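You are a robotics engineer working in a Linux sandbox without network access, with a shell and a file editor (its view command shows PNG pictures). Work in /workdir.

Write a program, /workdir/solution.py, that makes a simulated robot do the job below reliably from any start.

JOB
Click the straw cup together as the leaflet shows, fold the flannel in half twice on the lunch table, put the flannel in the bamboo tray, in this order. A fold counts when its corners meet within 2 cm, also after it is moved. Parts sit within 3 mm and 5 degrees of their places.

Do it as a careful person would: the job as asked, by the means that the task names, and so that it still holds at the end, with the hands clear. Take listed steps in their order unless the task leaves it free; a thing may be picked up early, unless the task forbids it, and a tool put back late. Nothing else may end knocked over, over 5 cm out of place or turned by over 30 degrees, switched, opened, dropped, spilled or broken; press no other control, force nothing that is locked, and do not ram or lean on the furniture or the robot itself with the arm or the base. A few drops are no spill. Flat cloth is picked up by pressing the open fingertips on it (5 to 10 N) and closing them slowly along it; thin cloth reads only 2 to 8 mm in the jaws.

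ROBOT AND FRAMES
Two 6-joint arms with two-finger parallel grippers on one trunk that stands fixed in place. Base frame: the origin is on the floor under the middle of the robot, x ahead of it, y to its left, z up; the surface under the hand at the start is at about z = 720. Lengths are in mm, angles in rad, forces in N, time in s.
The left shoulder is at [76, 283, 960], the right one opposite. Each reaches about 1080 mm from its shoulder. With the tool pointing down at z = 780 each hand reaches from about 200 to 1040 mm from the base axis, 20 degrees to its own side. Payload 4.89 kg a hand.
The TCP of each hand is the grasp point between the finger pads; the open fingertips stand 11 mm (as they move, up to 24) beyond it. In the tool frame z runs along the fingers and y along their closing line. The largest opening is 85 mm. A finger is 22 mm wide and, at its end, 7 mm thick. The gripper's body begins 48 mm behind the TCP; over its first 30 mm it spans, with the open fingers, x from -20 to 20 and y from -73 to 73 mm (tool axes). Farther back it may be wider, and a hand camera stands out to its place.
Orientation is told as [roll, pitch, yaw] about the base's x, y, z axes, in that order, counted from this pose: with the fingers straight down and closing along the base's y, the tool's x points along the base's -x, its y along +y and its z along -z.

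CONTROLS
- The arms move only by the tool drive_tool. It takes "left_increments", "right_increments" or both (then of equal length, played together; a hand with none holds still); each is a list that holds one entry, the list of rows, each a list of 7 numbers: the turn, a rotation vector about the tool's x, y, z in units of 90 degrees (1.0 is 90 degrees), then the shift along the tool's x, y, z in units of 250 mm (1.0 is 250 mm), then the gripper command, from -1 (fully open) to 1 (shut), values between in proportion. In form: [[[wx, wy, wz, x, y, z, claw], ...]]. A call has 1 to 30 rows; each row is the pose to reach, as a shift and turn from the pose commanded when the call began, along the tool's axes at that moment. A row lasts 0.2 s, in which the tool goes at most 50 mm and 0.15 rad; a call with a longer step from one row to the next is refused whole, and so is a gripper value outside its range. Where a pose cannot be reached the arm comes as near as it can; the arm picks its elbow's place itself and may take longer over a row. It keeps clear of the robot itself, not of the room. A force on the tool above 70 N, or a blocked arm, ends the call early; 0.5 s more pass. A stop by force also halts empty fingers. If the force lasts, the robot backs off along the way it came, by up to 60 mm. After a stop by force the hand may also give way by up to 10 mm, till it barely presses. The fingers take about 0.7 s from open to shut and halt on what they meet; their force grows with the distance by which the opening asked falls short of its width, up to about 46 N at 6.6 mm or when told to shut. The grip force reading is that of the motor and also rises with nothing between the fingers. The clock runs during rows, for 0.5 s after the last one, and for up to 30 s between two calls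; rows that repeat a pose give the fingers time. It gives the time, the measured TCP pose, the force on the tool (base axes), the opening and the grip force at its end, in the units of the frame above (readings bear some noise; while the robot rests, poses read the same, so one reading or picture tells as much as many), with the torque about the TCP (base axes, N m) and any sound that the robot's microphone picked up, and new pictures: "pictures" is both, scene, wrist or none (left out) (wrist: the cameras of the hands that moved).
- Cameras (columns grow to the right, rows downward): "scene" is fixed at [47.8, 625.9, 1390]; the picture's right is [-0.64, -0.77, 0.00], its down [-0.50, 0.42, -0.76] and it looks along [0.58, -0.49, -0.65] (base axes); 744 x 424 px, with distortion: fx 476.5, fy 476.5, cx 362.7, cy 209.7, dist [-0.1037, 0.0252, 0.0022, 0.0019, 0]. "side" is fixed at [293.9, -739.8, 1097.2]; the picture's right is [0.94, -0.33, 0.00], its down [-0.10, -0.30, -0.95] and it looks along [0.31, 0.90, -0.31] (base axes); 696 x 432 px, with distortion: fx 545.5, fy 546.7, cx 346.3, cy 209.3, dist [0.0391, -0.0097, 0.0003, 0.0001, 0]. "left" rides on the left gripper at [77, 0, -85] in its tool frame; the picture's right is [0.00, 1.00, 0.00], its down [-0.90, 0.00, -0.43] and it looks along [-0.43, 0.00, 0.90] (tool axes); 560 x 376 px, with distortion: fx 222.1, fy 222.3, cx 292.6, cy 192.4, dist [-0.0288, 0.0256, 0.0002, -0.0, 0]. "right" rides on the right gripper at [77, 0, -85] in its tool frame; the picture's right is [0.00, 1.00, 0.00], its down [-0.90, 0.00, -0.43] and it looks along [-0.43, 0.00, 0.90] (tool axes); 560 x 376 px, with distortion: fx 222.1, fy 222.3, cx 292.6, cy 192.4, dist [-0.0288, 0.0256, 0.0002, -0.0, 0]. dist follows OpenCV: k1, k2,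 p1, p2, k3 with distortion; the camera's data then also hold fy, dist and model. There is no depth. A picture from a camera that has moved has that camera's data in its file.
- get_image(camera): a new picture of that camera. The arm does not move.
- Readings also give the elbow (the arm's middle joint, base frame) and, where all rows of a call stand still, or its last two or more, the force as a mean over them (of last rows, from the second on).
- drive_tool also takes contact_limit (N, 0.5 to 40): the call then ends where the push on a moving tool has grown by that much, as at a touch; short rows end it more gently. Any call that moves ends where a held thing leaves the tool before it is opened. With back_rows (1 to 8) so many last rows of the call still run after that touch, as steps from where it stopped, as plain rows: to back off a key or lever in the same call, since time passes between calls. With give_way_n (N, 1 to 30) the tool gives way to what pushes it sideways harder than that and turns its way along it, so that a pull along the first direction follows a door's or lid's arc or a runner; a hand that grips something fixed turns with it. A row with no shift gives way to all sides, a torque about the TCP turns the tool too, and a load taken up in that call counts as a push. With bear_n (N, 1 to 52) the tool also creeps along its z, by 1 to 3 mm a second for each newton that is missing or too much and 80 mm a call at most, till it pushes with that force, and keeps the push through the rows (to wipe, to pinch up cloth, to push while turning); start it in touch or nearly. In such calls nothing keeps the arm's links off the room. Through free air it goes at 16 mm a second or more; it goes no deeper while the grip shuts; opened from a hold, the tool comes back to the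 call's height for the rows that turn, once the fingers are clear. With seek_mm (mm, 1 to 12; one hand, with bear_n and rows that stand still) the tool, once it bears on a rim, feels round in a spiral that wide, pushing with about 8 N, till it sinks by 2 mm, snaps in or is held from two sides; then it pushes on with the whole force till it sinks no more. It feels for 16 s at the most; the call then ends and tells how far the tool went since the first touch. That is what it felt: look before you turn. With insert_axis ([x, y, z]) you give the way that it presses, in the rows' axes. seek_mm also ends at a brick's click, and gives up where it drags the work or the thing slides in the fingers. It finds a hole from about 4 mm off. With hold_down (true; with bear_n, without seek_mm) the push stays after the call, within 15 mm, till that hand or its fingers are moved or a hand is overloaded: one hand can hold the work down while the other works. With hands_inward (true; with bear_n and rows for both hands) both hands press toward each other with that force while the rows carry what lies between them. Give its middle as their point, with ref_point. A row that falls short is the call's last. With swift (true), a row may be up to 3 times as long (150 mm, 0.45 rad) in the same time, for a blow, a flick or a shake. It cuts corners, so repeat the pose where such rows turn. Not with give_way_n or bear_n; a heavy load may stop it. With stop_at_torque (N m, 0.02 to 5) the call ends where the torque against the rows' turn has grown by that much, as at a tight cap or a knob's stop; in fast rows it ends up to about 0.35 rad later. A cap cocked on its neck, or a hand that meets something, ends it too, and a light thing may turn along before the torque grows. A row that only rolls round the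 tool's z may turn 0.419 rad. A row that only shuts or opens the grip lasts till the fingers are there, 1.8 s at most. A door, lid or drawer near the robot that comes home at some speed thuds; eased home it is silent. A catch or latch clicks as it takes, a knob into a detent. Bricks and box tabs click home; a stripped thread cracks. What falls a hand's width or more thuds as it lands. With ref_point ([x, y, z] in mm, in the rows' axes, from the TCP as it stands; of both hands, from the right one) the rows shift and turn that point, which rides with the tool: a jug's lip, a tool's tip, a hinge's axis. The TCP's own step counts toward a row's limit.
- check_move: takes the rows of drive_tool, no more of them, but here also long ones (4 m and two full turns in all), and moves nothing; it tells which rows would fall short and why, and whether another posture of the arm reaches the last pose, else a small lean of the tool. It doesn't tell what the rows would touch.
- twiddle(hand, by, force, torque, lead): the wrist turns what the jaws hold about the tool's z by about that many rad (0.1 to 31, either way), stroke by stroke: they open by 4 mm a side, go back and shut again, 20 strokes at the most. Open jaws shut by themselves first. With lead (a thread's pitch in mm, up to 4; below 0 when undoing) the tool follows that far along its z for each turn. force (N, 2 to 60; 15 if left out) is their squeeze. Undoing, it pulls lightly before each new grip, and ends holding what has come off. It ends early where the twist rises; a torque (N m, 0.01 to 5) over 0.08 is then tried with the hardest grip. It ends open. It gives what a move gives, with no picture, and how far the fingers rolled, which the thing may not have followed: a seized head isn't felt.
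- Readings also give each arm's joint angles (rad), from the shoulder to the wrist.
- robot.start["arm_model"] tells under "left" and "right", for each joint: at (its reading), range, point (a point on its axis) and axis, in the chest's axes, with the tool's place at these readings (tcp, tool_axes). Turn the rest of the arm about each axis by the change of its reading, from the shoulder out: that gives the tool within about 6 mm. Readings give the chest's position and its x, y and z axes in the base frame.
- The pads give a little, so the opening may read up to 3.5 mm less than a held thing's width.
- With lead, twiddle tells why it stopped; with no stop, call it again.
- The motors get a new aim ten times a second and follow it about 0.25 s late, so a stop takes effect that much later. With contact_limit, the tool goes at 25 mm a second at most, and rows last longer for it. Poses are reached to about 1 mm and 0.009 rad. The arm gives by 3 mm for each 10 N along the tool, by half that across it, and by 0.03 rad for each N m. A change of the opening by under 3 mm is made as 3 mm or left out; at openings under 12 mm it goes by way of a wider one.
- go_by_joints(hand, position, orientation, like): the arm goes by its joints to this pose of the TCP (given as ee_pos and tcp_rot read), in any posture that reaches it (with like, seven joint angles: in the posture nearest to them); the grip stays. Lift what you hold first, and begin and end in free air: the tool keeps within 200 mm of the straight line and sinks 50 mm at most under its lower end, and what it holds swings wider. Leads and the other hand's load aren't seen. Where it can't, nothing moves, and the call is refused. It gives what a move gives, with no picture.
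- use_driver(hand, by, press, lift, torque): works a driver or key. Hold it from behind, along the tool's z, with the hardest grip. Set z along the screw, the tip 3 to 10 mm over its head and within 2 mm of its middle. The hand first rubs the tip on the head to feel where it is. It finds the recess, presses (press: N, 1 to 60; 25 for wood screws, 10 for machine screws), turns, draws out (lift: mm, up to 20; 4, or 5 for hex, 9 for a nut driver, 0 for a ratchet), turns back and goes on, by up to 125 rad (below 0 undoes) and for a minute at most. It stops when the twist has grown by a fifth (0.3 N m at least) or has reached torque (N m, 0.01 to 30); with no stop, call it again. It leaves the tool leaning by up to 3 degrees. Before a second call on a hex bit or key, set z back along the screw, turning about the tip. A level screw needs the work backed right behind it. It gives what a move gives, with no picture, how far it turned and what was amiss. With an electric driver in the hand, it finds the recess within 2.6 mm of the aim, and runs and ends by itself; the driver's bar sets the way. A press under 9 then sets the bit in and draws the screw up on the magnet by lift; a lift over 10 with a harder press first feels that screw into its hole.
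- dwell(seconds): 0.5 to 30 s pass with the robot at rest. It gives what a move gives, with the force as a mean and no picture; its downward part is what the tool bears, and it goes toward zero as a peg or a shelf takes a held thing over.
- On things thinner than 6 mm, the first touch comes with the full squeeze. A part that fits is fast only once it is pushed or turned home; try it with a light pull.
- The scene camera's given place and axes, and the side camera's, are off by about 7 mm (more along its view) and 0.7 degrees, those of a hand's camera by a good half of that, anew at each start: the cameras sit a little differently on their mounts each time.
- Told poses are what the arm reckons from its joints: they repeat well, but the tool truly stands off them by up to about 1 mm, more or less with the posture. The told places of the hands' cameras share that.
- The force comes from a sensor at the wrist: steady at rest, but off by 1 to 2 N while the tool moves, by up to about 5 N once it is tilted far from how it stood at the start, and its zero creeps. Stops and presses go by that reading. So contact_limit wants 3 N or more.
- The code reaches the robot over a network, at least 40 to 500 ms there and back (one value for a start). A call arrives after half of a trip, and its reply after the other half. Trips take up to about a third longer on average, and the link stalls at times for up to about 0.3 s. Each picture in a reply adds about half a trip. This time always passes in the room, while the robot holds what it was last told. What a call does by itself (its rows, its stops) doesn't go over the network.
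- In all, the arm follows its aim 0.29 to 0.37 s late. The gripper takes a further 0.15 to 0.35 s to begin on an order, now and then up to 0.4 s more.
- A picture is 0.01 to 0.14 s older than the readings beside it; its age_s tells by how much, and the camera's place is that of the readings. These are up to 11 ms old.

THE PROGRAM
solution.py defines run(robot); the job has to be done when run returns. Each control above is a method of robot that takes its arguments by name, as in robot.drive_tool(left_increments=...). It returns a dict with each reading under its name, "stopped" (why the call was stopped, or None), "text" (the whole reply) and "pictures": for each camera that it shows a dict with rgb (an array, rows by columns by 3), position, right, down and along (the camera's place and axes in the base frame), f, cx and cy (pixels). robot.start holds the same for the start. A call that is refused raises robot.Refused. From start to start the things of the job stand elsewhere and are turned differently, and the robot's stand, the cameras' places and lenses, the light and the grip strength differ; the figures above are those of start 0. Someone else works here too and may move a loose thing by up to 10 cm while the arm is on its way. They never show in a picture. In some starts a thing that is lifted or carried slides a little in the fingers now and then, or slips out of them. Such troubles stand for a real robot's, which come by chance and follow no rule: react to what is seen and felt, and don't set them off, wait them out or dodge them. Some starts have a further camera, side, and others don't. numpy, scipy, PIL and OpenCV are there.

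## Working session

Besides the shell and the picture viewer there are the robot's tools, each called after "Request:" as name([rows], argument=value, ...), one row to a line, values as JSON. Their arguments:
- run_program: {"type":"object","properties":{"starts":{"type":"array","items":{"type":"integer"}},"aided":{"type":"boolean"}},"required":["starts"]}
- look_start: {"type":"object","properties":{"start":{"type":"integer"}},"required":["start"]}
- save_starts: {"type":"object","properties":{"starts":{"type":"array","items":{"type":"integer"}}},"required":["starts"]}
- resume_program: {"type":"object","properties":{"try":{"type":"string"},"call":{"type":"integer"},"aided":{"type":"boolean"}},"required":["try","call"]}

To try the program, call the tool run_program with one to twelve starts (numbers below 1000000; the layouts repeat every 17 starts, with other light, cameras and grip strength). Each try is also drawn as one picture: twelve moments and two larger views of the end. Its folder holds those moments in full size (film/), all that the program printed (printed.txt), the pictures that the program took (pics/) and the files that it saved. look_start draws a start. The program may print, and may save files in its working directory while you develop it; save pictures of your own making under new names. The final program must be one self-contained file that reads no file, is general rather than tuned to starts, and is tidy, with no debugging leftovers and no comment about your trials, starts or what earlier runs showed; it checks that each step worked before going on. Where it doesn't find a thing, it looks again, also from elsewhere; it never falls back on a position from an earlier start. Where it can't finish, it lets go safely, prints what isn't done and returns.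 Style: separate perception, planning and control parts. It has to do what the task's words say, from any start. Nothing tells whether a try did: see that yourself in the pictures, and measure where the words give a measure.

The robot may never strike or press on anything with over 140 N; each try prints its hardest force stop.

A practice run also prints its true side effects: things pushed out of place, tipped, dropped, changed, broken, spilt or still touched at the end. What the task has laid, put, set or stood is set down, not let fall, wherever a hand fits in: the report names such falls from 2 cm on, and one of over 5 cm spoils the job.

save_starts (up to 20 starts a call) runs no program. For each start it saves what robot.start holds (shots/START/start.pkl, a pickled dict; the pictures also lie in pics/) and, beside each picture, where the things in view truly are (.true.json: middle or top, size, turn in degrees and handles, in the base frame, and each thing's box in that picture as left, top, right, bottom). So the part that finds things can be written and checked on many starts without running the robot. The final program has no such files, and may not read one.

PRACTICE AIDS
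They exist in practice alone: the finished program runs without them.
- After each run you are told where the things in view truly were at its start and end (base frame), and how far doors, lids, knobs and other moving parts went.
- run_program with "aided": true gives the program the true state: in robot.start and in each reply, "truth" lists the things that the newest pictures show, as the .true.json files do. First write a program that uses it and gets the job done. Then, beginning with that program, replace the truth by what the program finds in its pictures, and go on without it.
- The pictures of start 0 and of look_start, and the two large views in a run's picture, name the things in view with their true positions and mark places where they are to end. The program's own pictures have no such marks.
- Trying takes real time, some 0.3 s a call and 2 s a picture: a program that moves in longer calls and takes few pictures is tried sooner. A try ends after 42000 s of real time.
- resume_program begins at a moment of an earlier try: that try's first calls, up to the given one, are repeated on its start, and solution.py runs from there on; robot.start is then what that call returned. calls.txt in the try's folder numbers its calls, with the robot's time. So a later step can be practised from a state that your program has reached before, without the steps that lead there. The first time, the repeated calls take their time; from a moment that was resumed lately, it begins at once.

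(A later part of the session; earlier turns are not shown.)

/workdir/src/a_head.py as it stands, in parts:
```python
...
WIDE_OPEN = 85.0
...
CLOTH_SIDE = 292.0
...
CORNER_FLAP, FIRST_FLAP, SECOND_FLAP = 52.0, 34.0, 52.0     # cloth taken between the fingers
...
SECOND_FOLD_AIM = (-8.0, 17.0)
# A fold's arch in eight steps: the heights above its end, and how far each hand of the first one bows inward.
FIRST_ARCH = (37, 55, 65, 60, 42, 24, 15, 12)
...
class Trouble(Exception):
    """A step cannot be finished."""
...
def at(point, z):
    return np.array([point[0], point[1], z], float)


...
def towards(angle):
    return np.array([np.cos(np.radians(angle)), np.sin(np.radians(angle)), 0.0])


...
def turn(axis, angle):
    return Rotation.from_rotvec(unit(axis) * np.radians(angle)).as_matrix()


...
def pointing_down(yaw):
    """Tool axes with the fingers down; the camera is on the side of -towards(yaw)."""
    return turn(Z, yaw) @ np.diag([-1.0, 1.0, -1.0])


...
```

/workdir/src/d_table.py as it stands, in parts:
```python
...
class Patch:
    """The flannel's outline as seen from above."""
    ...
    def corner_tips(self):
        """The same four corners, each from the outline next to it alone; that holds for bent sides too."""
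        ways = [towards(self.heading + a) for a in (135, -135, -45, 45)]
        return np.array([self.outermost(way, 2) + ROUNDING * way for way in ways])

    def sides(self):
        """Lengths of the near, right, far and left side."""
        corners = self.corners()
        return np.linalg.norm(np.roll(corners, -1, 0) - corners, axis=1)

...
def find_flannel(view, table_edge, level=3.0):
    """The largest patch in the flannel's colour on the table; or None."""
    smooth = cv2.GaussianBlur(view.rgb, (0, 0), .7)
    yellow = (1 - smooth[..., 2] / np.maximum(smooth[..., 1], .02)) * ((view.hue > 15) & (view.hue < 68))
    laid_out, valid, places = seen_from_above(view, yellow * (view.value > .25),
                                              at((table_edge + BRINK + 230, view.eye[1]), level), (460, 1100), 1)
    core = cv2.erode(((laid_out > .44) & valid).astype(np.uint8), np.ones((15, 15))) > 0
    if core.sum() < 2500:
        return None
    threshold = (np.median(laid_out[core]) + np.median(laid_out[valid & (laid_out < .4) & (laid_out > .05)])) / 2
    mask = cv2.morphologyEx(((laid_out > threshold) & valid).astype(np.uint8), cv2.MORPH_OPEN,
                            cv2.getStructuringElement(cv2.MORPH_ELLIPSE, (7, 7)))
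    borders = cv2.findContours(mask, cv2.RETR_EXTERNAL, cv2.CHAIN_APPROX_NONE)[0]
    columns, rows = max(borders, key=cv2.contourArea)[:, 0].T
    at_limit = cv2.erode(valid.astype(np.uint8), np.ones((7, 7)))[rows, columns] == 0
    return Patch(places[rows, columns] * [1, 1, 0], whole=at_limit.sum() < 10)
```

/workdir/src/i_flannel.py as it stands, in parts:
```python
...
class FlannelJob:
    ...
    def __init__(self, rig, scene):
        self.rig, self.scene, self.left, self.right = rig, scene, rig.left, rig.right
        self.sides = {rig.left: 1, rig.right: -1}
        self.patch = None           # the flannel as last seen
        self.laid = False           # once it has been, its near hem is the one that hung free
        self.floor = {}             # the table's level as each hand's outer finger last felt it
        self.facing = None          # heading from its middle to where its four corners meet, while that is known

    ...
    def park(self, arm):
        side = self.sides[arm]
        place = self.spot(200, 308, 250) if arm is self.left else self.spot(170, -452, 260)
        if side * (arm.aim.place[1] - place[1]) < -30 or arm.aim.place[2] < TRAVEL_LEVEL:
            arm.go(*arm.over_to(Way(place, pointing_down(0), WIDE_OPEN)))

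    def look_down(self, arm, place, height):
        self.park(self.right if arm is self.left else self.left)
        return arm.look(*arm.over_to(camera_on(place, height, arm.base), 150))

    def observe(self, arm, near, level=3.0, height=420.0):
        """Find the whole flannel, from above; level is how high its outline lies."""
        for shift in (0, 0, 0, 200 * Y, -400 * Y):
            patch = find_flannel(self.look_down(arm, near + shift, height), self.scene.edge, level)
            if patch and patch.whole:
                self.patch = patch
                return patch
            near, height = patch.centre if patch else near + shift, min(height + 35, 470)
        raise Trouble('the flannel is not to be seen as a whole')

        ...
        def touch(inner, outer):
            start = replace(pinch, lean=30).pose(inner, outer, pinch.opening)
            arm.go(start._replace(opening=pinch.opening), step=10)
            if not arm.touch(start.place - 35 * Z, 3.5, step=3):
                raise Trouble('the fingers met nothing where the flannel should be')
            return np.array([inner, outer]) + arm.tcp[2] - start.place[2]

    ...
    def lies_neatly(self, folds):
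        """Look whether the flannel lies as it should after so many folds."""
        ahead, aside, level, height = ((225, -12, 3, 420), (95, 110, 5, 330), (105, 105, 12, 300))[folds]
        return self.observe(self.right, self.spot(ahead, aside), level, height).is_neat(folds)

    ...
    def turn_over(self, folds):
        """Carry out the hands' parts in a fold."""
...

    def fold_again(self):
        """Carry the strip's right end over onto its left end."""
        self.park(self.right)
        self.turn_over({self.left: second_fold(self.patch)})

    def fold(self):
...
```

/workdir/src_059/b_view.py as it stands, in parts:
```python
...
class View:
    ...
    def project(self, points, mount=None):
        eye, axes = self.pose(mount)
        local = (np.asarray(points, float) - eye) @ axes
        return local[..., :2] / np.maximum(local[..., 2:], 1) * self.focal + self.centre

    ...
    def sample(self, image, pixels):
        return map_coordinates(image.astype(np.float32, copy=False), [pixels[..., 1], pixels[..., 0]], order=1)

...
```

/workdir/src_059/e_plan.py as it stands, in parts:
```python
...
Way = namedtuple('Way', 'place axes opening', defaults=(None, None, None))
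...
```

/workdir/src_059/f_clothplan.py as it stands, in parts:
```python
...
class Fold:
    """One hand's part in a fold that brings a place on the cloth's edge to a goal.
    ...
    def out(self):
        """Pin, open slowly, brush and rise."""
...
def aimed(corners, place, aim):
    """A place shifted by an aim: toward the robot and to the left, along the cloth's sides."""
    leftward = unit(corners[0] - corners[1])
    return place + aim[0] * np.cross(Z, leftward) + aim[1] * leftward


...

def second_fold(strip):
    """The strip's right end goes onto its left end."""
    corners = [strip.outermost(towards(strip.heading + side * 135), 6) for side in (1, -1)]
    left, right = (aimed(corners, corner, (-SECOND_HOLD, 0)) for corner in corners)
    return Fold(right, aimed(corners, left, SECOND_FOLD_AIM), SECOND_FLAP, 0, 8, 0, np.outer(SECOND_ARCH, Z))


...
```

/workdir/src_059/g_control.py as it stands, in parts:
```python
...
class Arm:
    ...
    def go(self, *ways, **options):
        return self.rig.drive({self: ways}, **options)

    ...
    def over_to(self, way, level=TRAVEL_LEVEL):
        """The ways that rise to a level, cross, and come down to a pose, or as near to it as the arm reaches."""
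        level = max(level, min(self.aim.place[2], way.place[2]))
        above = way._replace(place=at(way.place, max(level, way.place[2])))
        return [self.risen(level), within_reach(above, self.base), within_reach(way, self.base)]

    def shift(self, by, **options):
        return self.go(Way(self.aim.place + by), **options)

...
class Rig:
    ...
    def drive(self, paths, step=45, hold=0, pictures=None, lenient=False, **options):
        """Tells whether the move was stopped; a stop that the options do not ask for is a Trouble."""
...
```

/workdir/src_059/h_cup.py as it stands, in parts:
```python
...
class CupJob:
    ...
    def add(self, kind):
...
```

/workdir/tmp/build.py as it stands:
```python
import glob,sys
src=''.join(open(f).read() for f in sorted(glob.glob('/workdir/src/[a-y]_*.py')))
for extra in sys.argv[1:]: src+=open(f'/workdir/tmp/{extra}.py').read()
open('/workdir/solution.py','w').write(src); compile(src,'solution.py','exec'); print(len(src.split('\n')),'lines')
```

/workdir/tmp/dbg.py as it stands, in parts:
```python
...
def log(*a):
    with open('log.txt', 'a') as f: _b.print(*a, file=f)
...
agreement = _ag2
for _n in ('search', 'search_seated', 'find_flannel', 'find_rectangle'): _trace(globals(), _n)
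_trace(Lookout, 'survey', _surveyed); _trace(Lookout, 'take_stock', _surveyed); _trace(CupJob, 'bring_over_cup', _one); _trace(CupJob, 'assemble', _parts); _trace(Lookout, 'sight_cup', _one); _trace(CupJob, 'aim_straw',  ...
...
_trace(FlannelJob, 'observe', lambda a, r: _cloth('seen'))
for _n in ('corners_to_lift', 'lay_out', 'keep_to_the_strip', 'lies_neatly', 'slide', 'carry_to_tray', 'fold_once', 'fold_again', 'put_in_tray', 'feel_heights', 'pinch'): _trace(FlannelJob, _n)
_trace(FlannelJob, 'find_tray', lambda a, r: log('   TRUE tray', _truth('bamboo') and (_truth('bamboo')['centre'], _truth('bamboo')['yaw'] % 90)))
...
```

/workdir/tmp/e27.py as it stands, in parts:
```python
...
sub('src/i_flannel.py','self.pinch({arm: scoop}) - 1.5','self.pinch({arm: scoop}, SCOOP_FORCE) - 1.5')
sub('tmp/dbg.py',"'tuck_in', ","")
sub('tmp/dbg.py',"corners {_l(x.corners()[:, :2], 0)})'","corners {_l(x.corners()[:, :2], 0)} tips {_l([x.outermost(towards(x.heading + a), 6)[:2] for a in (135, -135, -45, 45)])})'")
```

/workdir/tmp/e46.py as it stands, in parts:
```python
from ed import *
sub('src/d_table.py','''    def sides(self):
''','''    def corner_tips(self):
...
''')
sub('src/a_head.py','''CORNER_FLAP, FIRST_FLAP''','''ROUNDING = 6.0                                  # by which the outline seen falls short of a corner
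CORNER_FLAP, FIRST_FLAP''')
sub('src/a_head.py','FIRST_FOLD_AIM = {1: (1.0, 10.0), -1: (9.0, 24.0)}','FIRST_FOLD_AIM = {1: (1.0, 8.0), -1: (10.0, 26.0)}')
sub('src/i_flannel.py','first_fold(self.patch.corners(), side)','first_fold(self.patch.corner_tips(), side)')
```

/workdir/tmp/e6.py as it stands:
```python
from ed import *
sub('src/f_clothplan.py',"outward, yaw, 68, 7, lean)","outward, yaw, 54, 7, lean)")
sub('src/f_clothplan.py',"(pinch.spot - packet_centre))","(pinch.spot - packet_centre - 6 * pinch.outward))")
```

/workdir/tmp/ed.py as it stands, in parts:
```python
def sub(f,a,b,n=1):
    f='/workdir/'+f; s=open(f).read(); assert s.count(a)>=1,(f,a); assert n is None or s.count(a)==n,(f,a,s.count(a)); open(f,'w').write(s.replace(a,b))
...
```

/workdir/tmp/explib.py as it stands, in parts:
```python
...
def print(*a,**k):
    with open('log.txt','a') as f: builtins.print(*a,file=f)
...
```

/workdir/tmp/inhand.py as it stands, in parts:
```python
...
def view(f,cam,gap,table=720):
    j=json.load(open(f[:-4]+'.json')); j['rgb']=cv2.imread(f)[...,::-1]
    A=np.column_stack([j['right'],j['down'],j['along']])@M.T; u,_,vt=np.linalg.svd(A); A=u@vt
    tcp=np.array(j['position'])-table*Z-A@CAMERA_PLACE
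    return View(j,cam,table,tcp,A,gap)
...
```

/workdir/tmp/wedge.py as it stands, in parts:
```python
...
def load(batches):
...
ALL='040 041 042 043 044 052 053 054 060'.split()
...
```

```bash
cd /workdir/tmp; cat > e47.py <<'EOF'
from ed import *
sub('src/d_table.py','''    return Patch(places[rows, columns] * [1, 1, 0], whole=at_limit.sum() < 10)
''','''    return Patch(places[rows, columns] * [1, 1, 0], whole=at_limit.sum() < 10)


def bare_width(view, strip):
    """How far the lower layer shows at the right end of the flannel folded once; it lies in the upper one's shade."""
    leftward = towards(strip.heading + 90)
    along, across, _ = ((strip.border - strip.corner_tips()[1]) @ turn(Z, strip.heading) - BARE_LINE * X).T
    side = (np.abs(along) < 25) & (across < 40)
    places = strip.border[side, None] + np.outer(np.arange(1, 56), leftward) + 5 * Z
    light = np.log(view.sample(cv2.GaussianBlur(view.rgb[..., :2].sum(2), (0, 0), .5), view.project(places)) + .02)
    rise = np.minimum(light[:, 4:] - light[:, :-4], .12)

    def step_on(line):
        columns = np.round(line[0] - 3 + line[1] * along[side]).astype(int)
        return (rise[np.arange(len(rise)), columns.clip(0, 50)] * (columns >= 0)).sum()

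    return max(product(np.arange(3, 46, .5), np.arange(-.6, .1, .04)), key=step_on)[0]
''')
sub('src/a_head.py','''# A fold's arch''','''BARE_LINE, BARE_WIDTH = 44.0, 13.0              # so far from the near hem, so much of the lower layer should show then
# A fold's arch''')
EOF
python3 e47.py; cd ..; python3 tmp/build.py dbg nocup var; cd tmp; cat > w4.py <<'EOF'
from wedge import *
D=load(ALL); N,R=pickle.load(open('wedge.pkl','rb'))
w=np.array([bare_width(v,p) for nm,v,C,p,o in D]); d=w-R[:,4]; o=R[:,8:]
print(d.mean(),d.std(),[(N[i],w[i],R[i,4].round(1)) for i in np.argsort(-abs(d))[:8]])
for y in (o[:,9]-o[:,11],o[:,9]): print(np.corrcoef(w,y)[0,1],np.corrcoef(R[:,4],y)[0,1])
print(np.sort(w))
EOF
python3 w4.py
```

```text
2264 lines
0.14586255762929695 0.5892400707050619 [('054_430', np.float64(8.0), np.float64(6.3)), ('041_353', np.float64(9.5), np.float64(8.0)), ('041_358', np.float64(8.0), np.float64(6.7)), ('044_396', np.float64(13.5), np.float64(12.2)), ('040_341', np.float64(4.0), np.float64(5.2)), ('040_348', np.float64(14.5), np.float64(13.4)), ('054_424', np.float64(8.0), np.float64(6.9)), ('041_354', np.float64(7.5), np.float64(6.4))]
-0.7533733961696505 -0.7552937524979404
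-0.76103205052703 -0.759270008152226
[ 3.5  3.5  4.   4.5  5.   5.   5.   5.5  5.5  5.5  5.5  5.5  6.5  6.5  6.5  6.5  6.5  6.5  6.5  6.5  6.5  6.5  6.5  6.5  7.5  7.5  7.5  8.   8.   8.   8.   8.   8.   8.5  8.5  9.   9.5  9.5  9.5 11.  11.  11.5 11.5 11.5 11.5 11.5 11.5 12.  12.
 12.  12.  12.  12.  12.  12.5 12.5 12.5 13.  13.  13.  13.5 13.5 13.5 13.5 13.5 13.5 13.5 13.5 14.  14.  14.5 14.5 14.5 14.5 14.5 15.  15.  15.  15.  15.  15.  15.  15.  15.  15.  15.5 15.5 16.  16.  16.5 16.5 16.5 16.5 16.5 17.5 17.5 17.5 17.5
 18.  20.  20.5 25.5 30.  37. ]
```

```bash
cd /workdir/tmp; cat > e48.py <<'EOF'
from ed import *
sub('src/i_flannel.py','''        self.patch = None           # the flannel as last seen
''','''        self.patch = None           # the flannel as last seen
        self.view = None            # and the picture of it
''')
sub('src/i_flannel.py','''            patch = find_flannel(self.look_down(arm, near + shift, height), self.scene.edge, level)
''','''            self.view = self.look_down(arm, near + shift, height)
            patch = find_flannel(self.view, self.scene.edge, level)
''')
sub('src/i_flannel.py','''    def fold_again(self):
        """Carry the strip's right end over onto its left end."""
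        self.park(self.right)
        self.turn_over({self.left: second_fold(self.patch)})
''','''    def stroke_out(self, bare):
        """The left hand holds the strip down while the right one draws the upper layer toward its right end."""
        hold, start, end = stroke_places(self.patch, bare)
        for arm, place, force in ((self.left, hold, 8), (self.right, start, STROKE_FORCE)):
            arm.go(*arm.over_to(Way(at(place, 70), pointing_down(-70 * self.sides[arm]), 0), 130))
            if not arm.touch(at(place, 15), force):
                raise Trouble('the fingers met nothing where the flannel should be')
        self.right.shift(end - start, step=3, hold=1)
        self.rig.drive({arm: [Way(arm.aim.place + 60 * Z), Way(opening=WIDE_OPEN)] for arm in self.sides}, step=20)

    def fold_again(self):
        """Carry the strip's right end over onto its left end, once the upper layer reaches far enough there."""
        for remaining in (2, 1, 0):
            bare = bare_width(self.view, self.patch)
            if not remaining or bare < BARE_WIDTH + 5:
                break
            self.stroke_out(bare)
            if not self.lies_neatly(1):
                raise Trouble('the first fold has come apart')
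        self.park(self.right)
        self.turn_over({self.left: second_fold(self.patch, bare)})
''')
sub('src/f_clothplan.py','''def second_fold(strip):
    """The strip's right end goes onto its left end."""
''','''def stroke_places(strip, bare):
    """Where to hold the strip, and from where to where to stroke its upper layer if too much lies bare beside it."""
    edge = strip.corner_tips()[1] + STROKE_LINE * towards(strip.heading)
    return [edge + away * towards(strip.heading + 90) for away in (.8 * CLOTH_SIDE, bare + 22, BARE_WIDTH + 22)]


def second_fold(strip, bare):
    """The strip's right end goes onto its left end; less far where the inner layer is likely to stick out."""
''')
sub('src/f_clothplan.py','''    return Fold(right, aimed(corners, left, SECOND_FOLD_AIM), SECOND_FLAP''','''    aim = np.add(SECOND_FOLD_AIM, (0, min(.85 * (bare - BARE_WIDTH), 4)))
    return Fold(right, aimed(corners, left, aim), SECOND_FLAP''')
sub('src/a_head.py','''# A fold's arch''','''STROKE_LINE, STROKE_FORCE = 36.0, 3.5
# A fold's arch''')
sub('tmp/dbg.py',"('search', 'search_seated', 'find_flannel', 'find_rectangle')","('search', 'search_seated', 'find_flannel', 'find_rectangle', 'bare_width')")
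sub('tmp/dbg.py',"'fold_once', 'fold_again',","'fold_once', 'fold_again', 'stroke_out',")
EOF
python3 e48.py; cat nocup.py; cat > var.py <<'EOF'


_CAP = 800
_PEEK = set()
def _variant(k):
    global FIRST_FOLD_AIM, STROKE_FORCE
    if k > 478:
        FIRST_FOLD_AIM = {1: (1.0, 8.0), -1: (9.0, 40.0)}
        STROKE_FORCE = (3.5, 6)[k % 2]
    log('VAR', k, FIRST_FOLD_AIM, STROKE_FORCE)
EOF
cd ..; python3 tmp/build.py dbg nocup var; cat tmp/mock.py | head -60
```

```text
_HOLD = [[649,-45],[673,-20],[623,-55],[764,-62],[733,-114],[703,-32],[713,-18],[690,-163],[749,29],[707,-201],[752,-77],[714,-121],[682,9],[603,-72],[623,-136],[709,-54]]
def _layout():
    c = _truth('holder')['centre'][:2]; d = [distance(c, h) for h in _HOLD]
    return int(np.argmin(d)) if min(d) < 5 else 16
class _Cap(BaseException): pass
_play3 = Rig._play
def _play4(s, *a, **k):
    if s.readings['time_s'] > _CAP: log('!! CAP'); raise _Cap()
    return _play3(s, *a, **k)
Rig._play = _play4
_CAP = 480
def _MAIN(robot):
    if not _T:
        globals()['_CAP'] = 1e9; return _run(robot)
    CupJob.assemble = lambda s: None
    _variant(_layout())
    try: _run(robot)
    except _Cap: pass
2295 lines
import sys,pickle,json,os,types
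sys.path.insert(0,'/workdir'); os.chdir('/tmp'); 
if os.path.exists('log.txt'): os.remove('log.txt')
import solution as S, numpy as np
from solution import *
s=int(sys.argv[1]); T=json.load(open(f'/workdir/shots/{s}/pics/000_scene.true.json')); T=T if isinstance(T,list) else T.get('things',T)
for c in('right','left'):
    U=json.load(open(f'/workdir/shots/{s}/pics/000_{c}.true.json')); T+=U if isinstance(U,list) else U.get('things',U)
tr=lambda n:next(t for t in T if n in t['name'])
W={}
for k in (HOLDER,)+PARTS:
    t=tr(S._TN[k.name]); ax=turn(towards(t['yaw']+90 if t['tilt']>50 else 90),t['tilt'])@Z; W[k]=Body(k,np.array(t['centre'])-720*Z-ax*(36 if k is HOLDER else k.height/2),ax)
class Robot:
    class Refused(Exception): pass
    def __init__(r):
        r.start=pickle.load(open(f'/workdir/shots/{s}/start.pkl','rb')); r.d=dict(r.start); r.t=0; r.held=None; r.calls=0; r.pics=0
        r.P={h:(np.array(r.d[h+'_ee_pos']),pointing_down(0)) for h in('left','right')}
    def check_move(r,**k): return {'text':'every row is in reach'}
    def drive_tool(r,left_increments=None,right_increments=None,contact_limit=None,pictures=None,**k):
        stop=None; r.calls+=1; r.pics+=bool(pictures)
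        for h,rows in(('left',left_increments),('right',right_increments)):
            if rows is None: continue
            rows=np.array(rows[0]); assert 1<=len(rows)<=30; p,R=r.P[h]; q0,R0=p,R
            for w in rows:
                q=p+R@w[3:6]*250; Q=R@Rotation.from_rotvec(w[:3]*np.pi/2).as_matrix()
                assert np.linalg.norm(q-q0)<=50 and Rotation.from_matrix(R0.T@Q).magnitude()<=.15,(np.linalg.norm(q-q0),Rotation.from_matrix(R0.T@Q).magnitude()); q0,R0=q,Q
            g=(1-rows[-1,6])*42.5; fn=[f.function for f in __import__('inspect').stack()]
            if contact_limit and 'tap_for_hole' not in fn and 'reach_for' not in fn and contact_limit!=5: stop='touch'; q=q+Z*(24 if 'gauge_table' in fn else 9)*(contact_limit!=3)
            if h=='right' and 'fold' not in fn:
                if r.held is None and g<57:
                    for kk,b in W.items():
                        if distance(b.point(kk.grip_at+5),q)<(60 if kk is HOLDER else 22) and q[2]-720<b.point(kk.grip_at)[2]+32 and g<kk.grip_width and kk not in SC[0].in_cup and (kk is not HOLDER or 'move_holder' in fn): r.held=b.seen_from(q-720*Z,Q)
                if r.held:
                    W[r.held.kind]=r.held.carried(q-720*Z,Q)
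                    if g>r.held.kind.grip_width+1: r.held=None
                    else: g=r.held.kind.grip_width
            elif g<1: g=12 if 'put_in_tray' in fn else 5
            r.P[h]=q,Q; r.d[h+'_ee_pos']=q.round(1).tolist(); r.d[h+'_tcp_rot']=Rotation.from_matrix(Q@pointing_down(0)).as_euler('xyz').tolist(); r.d[h+'_finger_gap']=round(g,1); n=len(rows)
        r.t+=.2*n+.8; r.d.update(stopped=stop,text='',time_s=round(r.t,1),pictures={'left':0,'right':0},heard='snap' if 'press' in fn else ''); return dict(r.d)
S.View=lambda shot,cam,th,tcp,ax,gap: types.SimpleNamespace(tcp=tcp,tool_axes=ax)
S.search=lambda k,v,al,last=None: W[k]
S.fit=lambda G,v,reaches=None,calibrate=False:[W[g.body.kind] for g in G]
S.agreement=lambda *a:.8; S.fit_in_hand=lambda h,v:h
S.handle_heading=lambda h,v: tr('holder')['yaw'] if h.foot[1]>O[1]-300 else 90
O=np.array(tr('lunch')['top']); S.find_table_edge=lambda v:O[0]-405
def rect(c,y,sd): return Rectangle(np.array(c,float),y,np.array([c+a*sd[0]/2*towards(y)+b*sd[1]/2*towards(y+90) for a,b in((1,1),(-1,1),(-1,-1),(1,-1))]))
S.find_rectangle=lambda v,sd,n,sp: rect(at(tr('bamboo')['centre'],18),tr('bamboo')['yaw']%90,sd) if sd[0]==sd[1] else rect(at(tr('board')['centre'],8),(tr('board')['yaw']+90)%180,sd)
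def poly(C):
    C=np.array(C,float); B=np.vstack([a+np.outer(np.arange(0,1,1/distance(a,b)),b-a) for a,b in zip(C,np.roll(C,-1,0))]); return Patch(np.c_[B,0*B[:,0]],True)
def ff(v,e,level=3):
    fn=[f.function for f in __import__('inspect').stack()]; o=O[:2]
    if 'put_in_tray' in fn:
        ff.n+=1
        if ff.n>0: return poly(rect(at(tr('bamboo')['centre'],0),tr('bamboo')['yaw'],(150,150)).corners[:,:2])
    folds=next((f.frame.f_locals['folds'] for f in __import__('inspect').stack() if f.function=='lies_neatly'),None)
    if 'put_in_tray' in fn or folds==2: return poly(o+[[-305,105],[-305,-45],[-160,-45],[-160,105]])
    if folds==1: return poly(o+[[-305,105],[-305,-195],[-160,-195],[-160,105]])
    if 'corners_to_lift' in fn: return poly(o+[[-214,80],[-360,-50],[-280,-120],[-66,-136],[-80,-60]])
    if v.tool_axes is not None and ff.m==0: ff.m=1; return poly(o+[[-189,201],[-262,27],[-170,30],[21,126]])
    return poly(o+[[-301,84],[-265,-206],[13,-181],[-13,101]])
```

```bash
cd /workdir; sed -i 's/if k > 478:/if k not in (8, 9, 11, 1, 12):/' tmp/var.py; sed -i 's/^S.agreement=/S.bare_width=lambda v,p,b=[12,25]:b.pop() if b else 12; S.agreement=/' tmp/mock.py; python3 tmp/build.py dbg && python3 tmp/mock.py 3 | tail -5; grep -A12 stroke_out /tmp/log.txt | cut -c1-150; python3 tmp/build.py dbg nocup var
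```

```text
2265 lines
Not done: put the flannel in the tray (the flannel has fallen onto the tray).
3 time 613 calls 230 pics 59 {'holder': [545.0, -478.0, 7.0], 'mouthpiece': [545.0, -478.0, 120.0], 'cover': [545.0, -478.0, 90.0]}
>> stroke_out 25
   480.2 l n13 [576.8, 84.4, 70.0] > [576.7, 84.4, 70.0] y-70 l0 F[0.0, 0.0, 0.0] g5.0/0.0  
   483.8 l n14 [576.8, 84.4, 15.0] > [576.7, 84.4, 24.0] y-70 l0 F[0.0, 0.0, 0.0] g5.0/0.0 8 touch 
   487.2 r n13 [576.8, -102.2, 70.0] > [576.7, -102.3, 70.0] y70 l0 F[0.0, 0.0, 0.0] g5.0/0.2  
   490.8 r n14 [576.8, -102.2, 15.0] > [576.7, -102.3, 24.0] y70 l0 F[0.0, 0.0, 0.0] g5.0/0.2 3.5 touch 
   492.6 r n5 [576.7, -114.3, 24.0] > [576.7, -114.3, 24.0] y70 l0 F[0.0, 0.0, 0.0] g5.0/0.2  
   494.2 l n4 [576.7, 84.4, 84.0] > [576.7, 84.4, 84.0] y-70 l0 F[0.0, 0.0, 0.0] g85.0/0.0  
   494.2 r n4 [576.7, -114.3, 84.0] > [576.7, -114.3, 84.0] y70 l0 F[0.0, 0.0, 0.0] g85.0/0.2  
>> lies_neatly 1
>> observe right [540.0, 132.8, 0.0] 5 330
   497.8 l n14 [645.0, 330.8, 250.0] > [645.0, 330.8, 250.0] y0 l0 F[0.0, 0.0, 0.0] g85.0/0.0  
   501.6 r n15 [604.4, 132.8, 235.1] > [604.4, 132.8, 235.1] y-0 l8 F[0.0, 0.0, 0.0] g85.0/0.2 wrist  
<< observe  Patch(whole True area 0.510 c [618.0, 5.0] hd 0.0 sides [300.0, 145.0, 300.0, 145.0] rag 0 corners [[545.0, 155.0], [545.0, -145.0], [690.
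2295 lines
```

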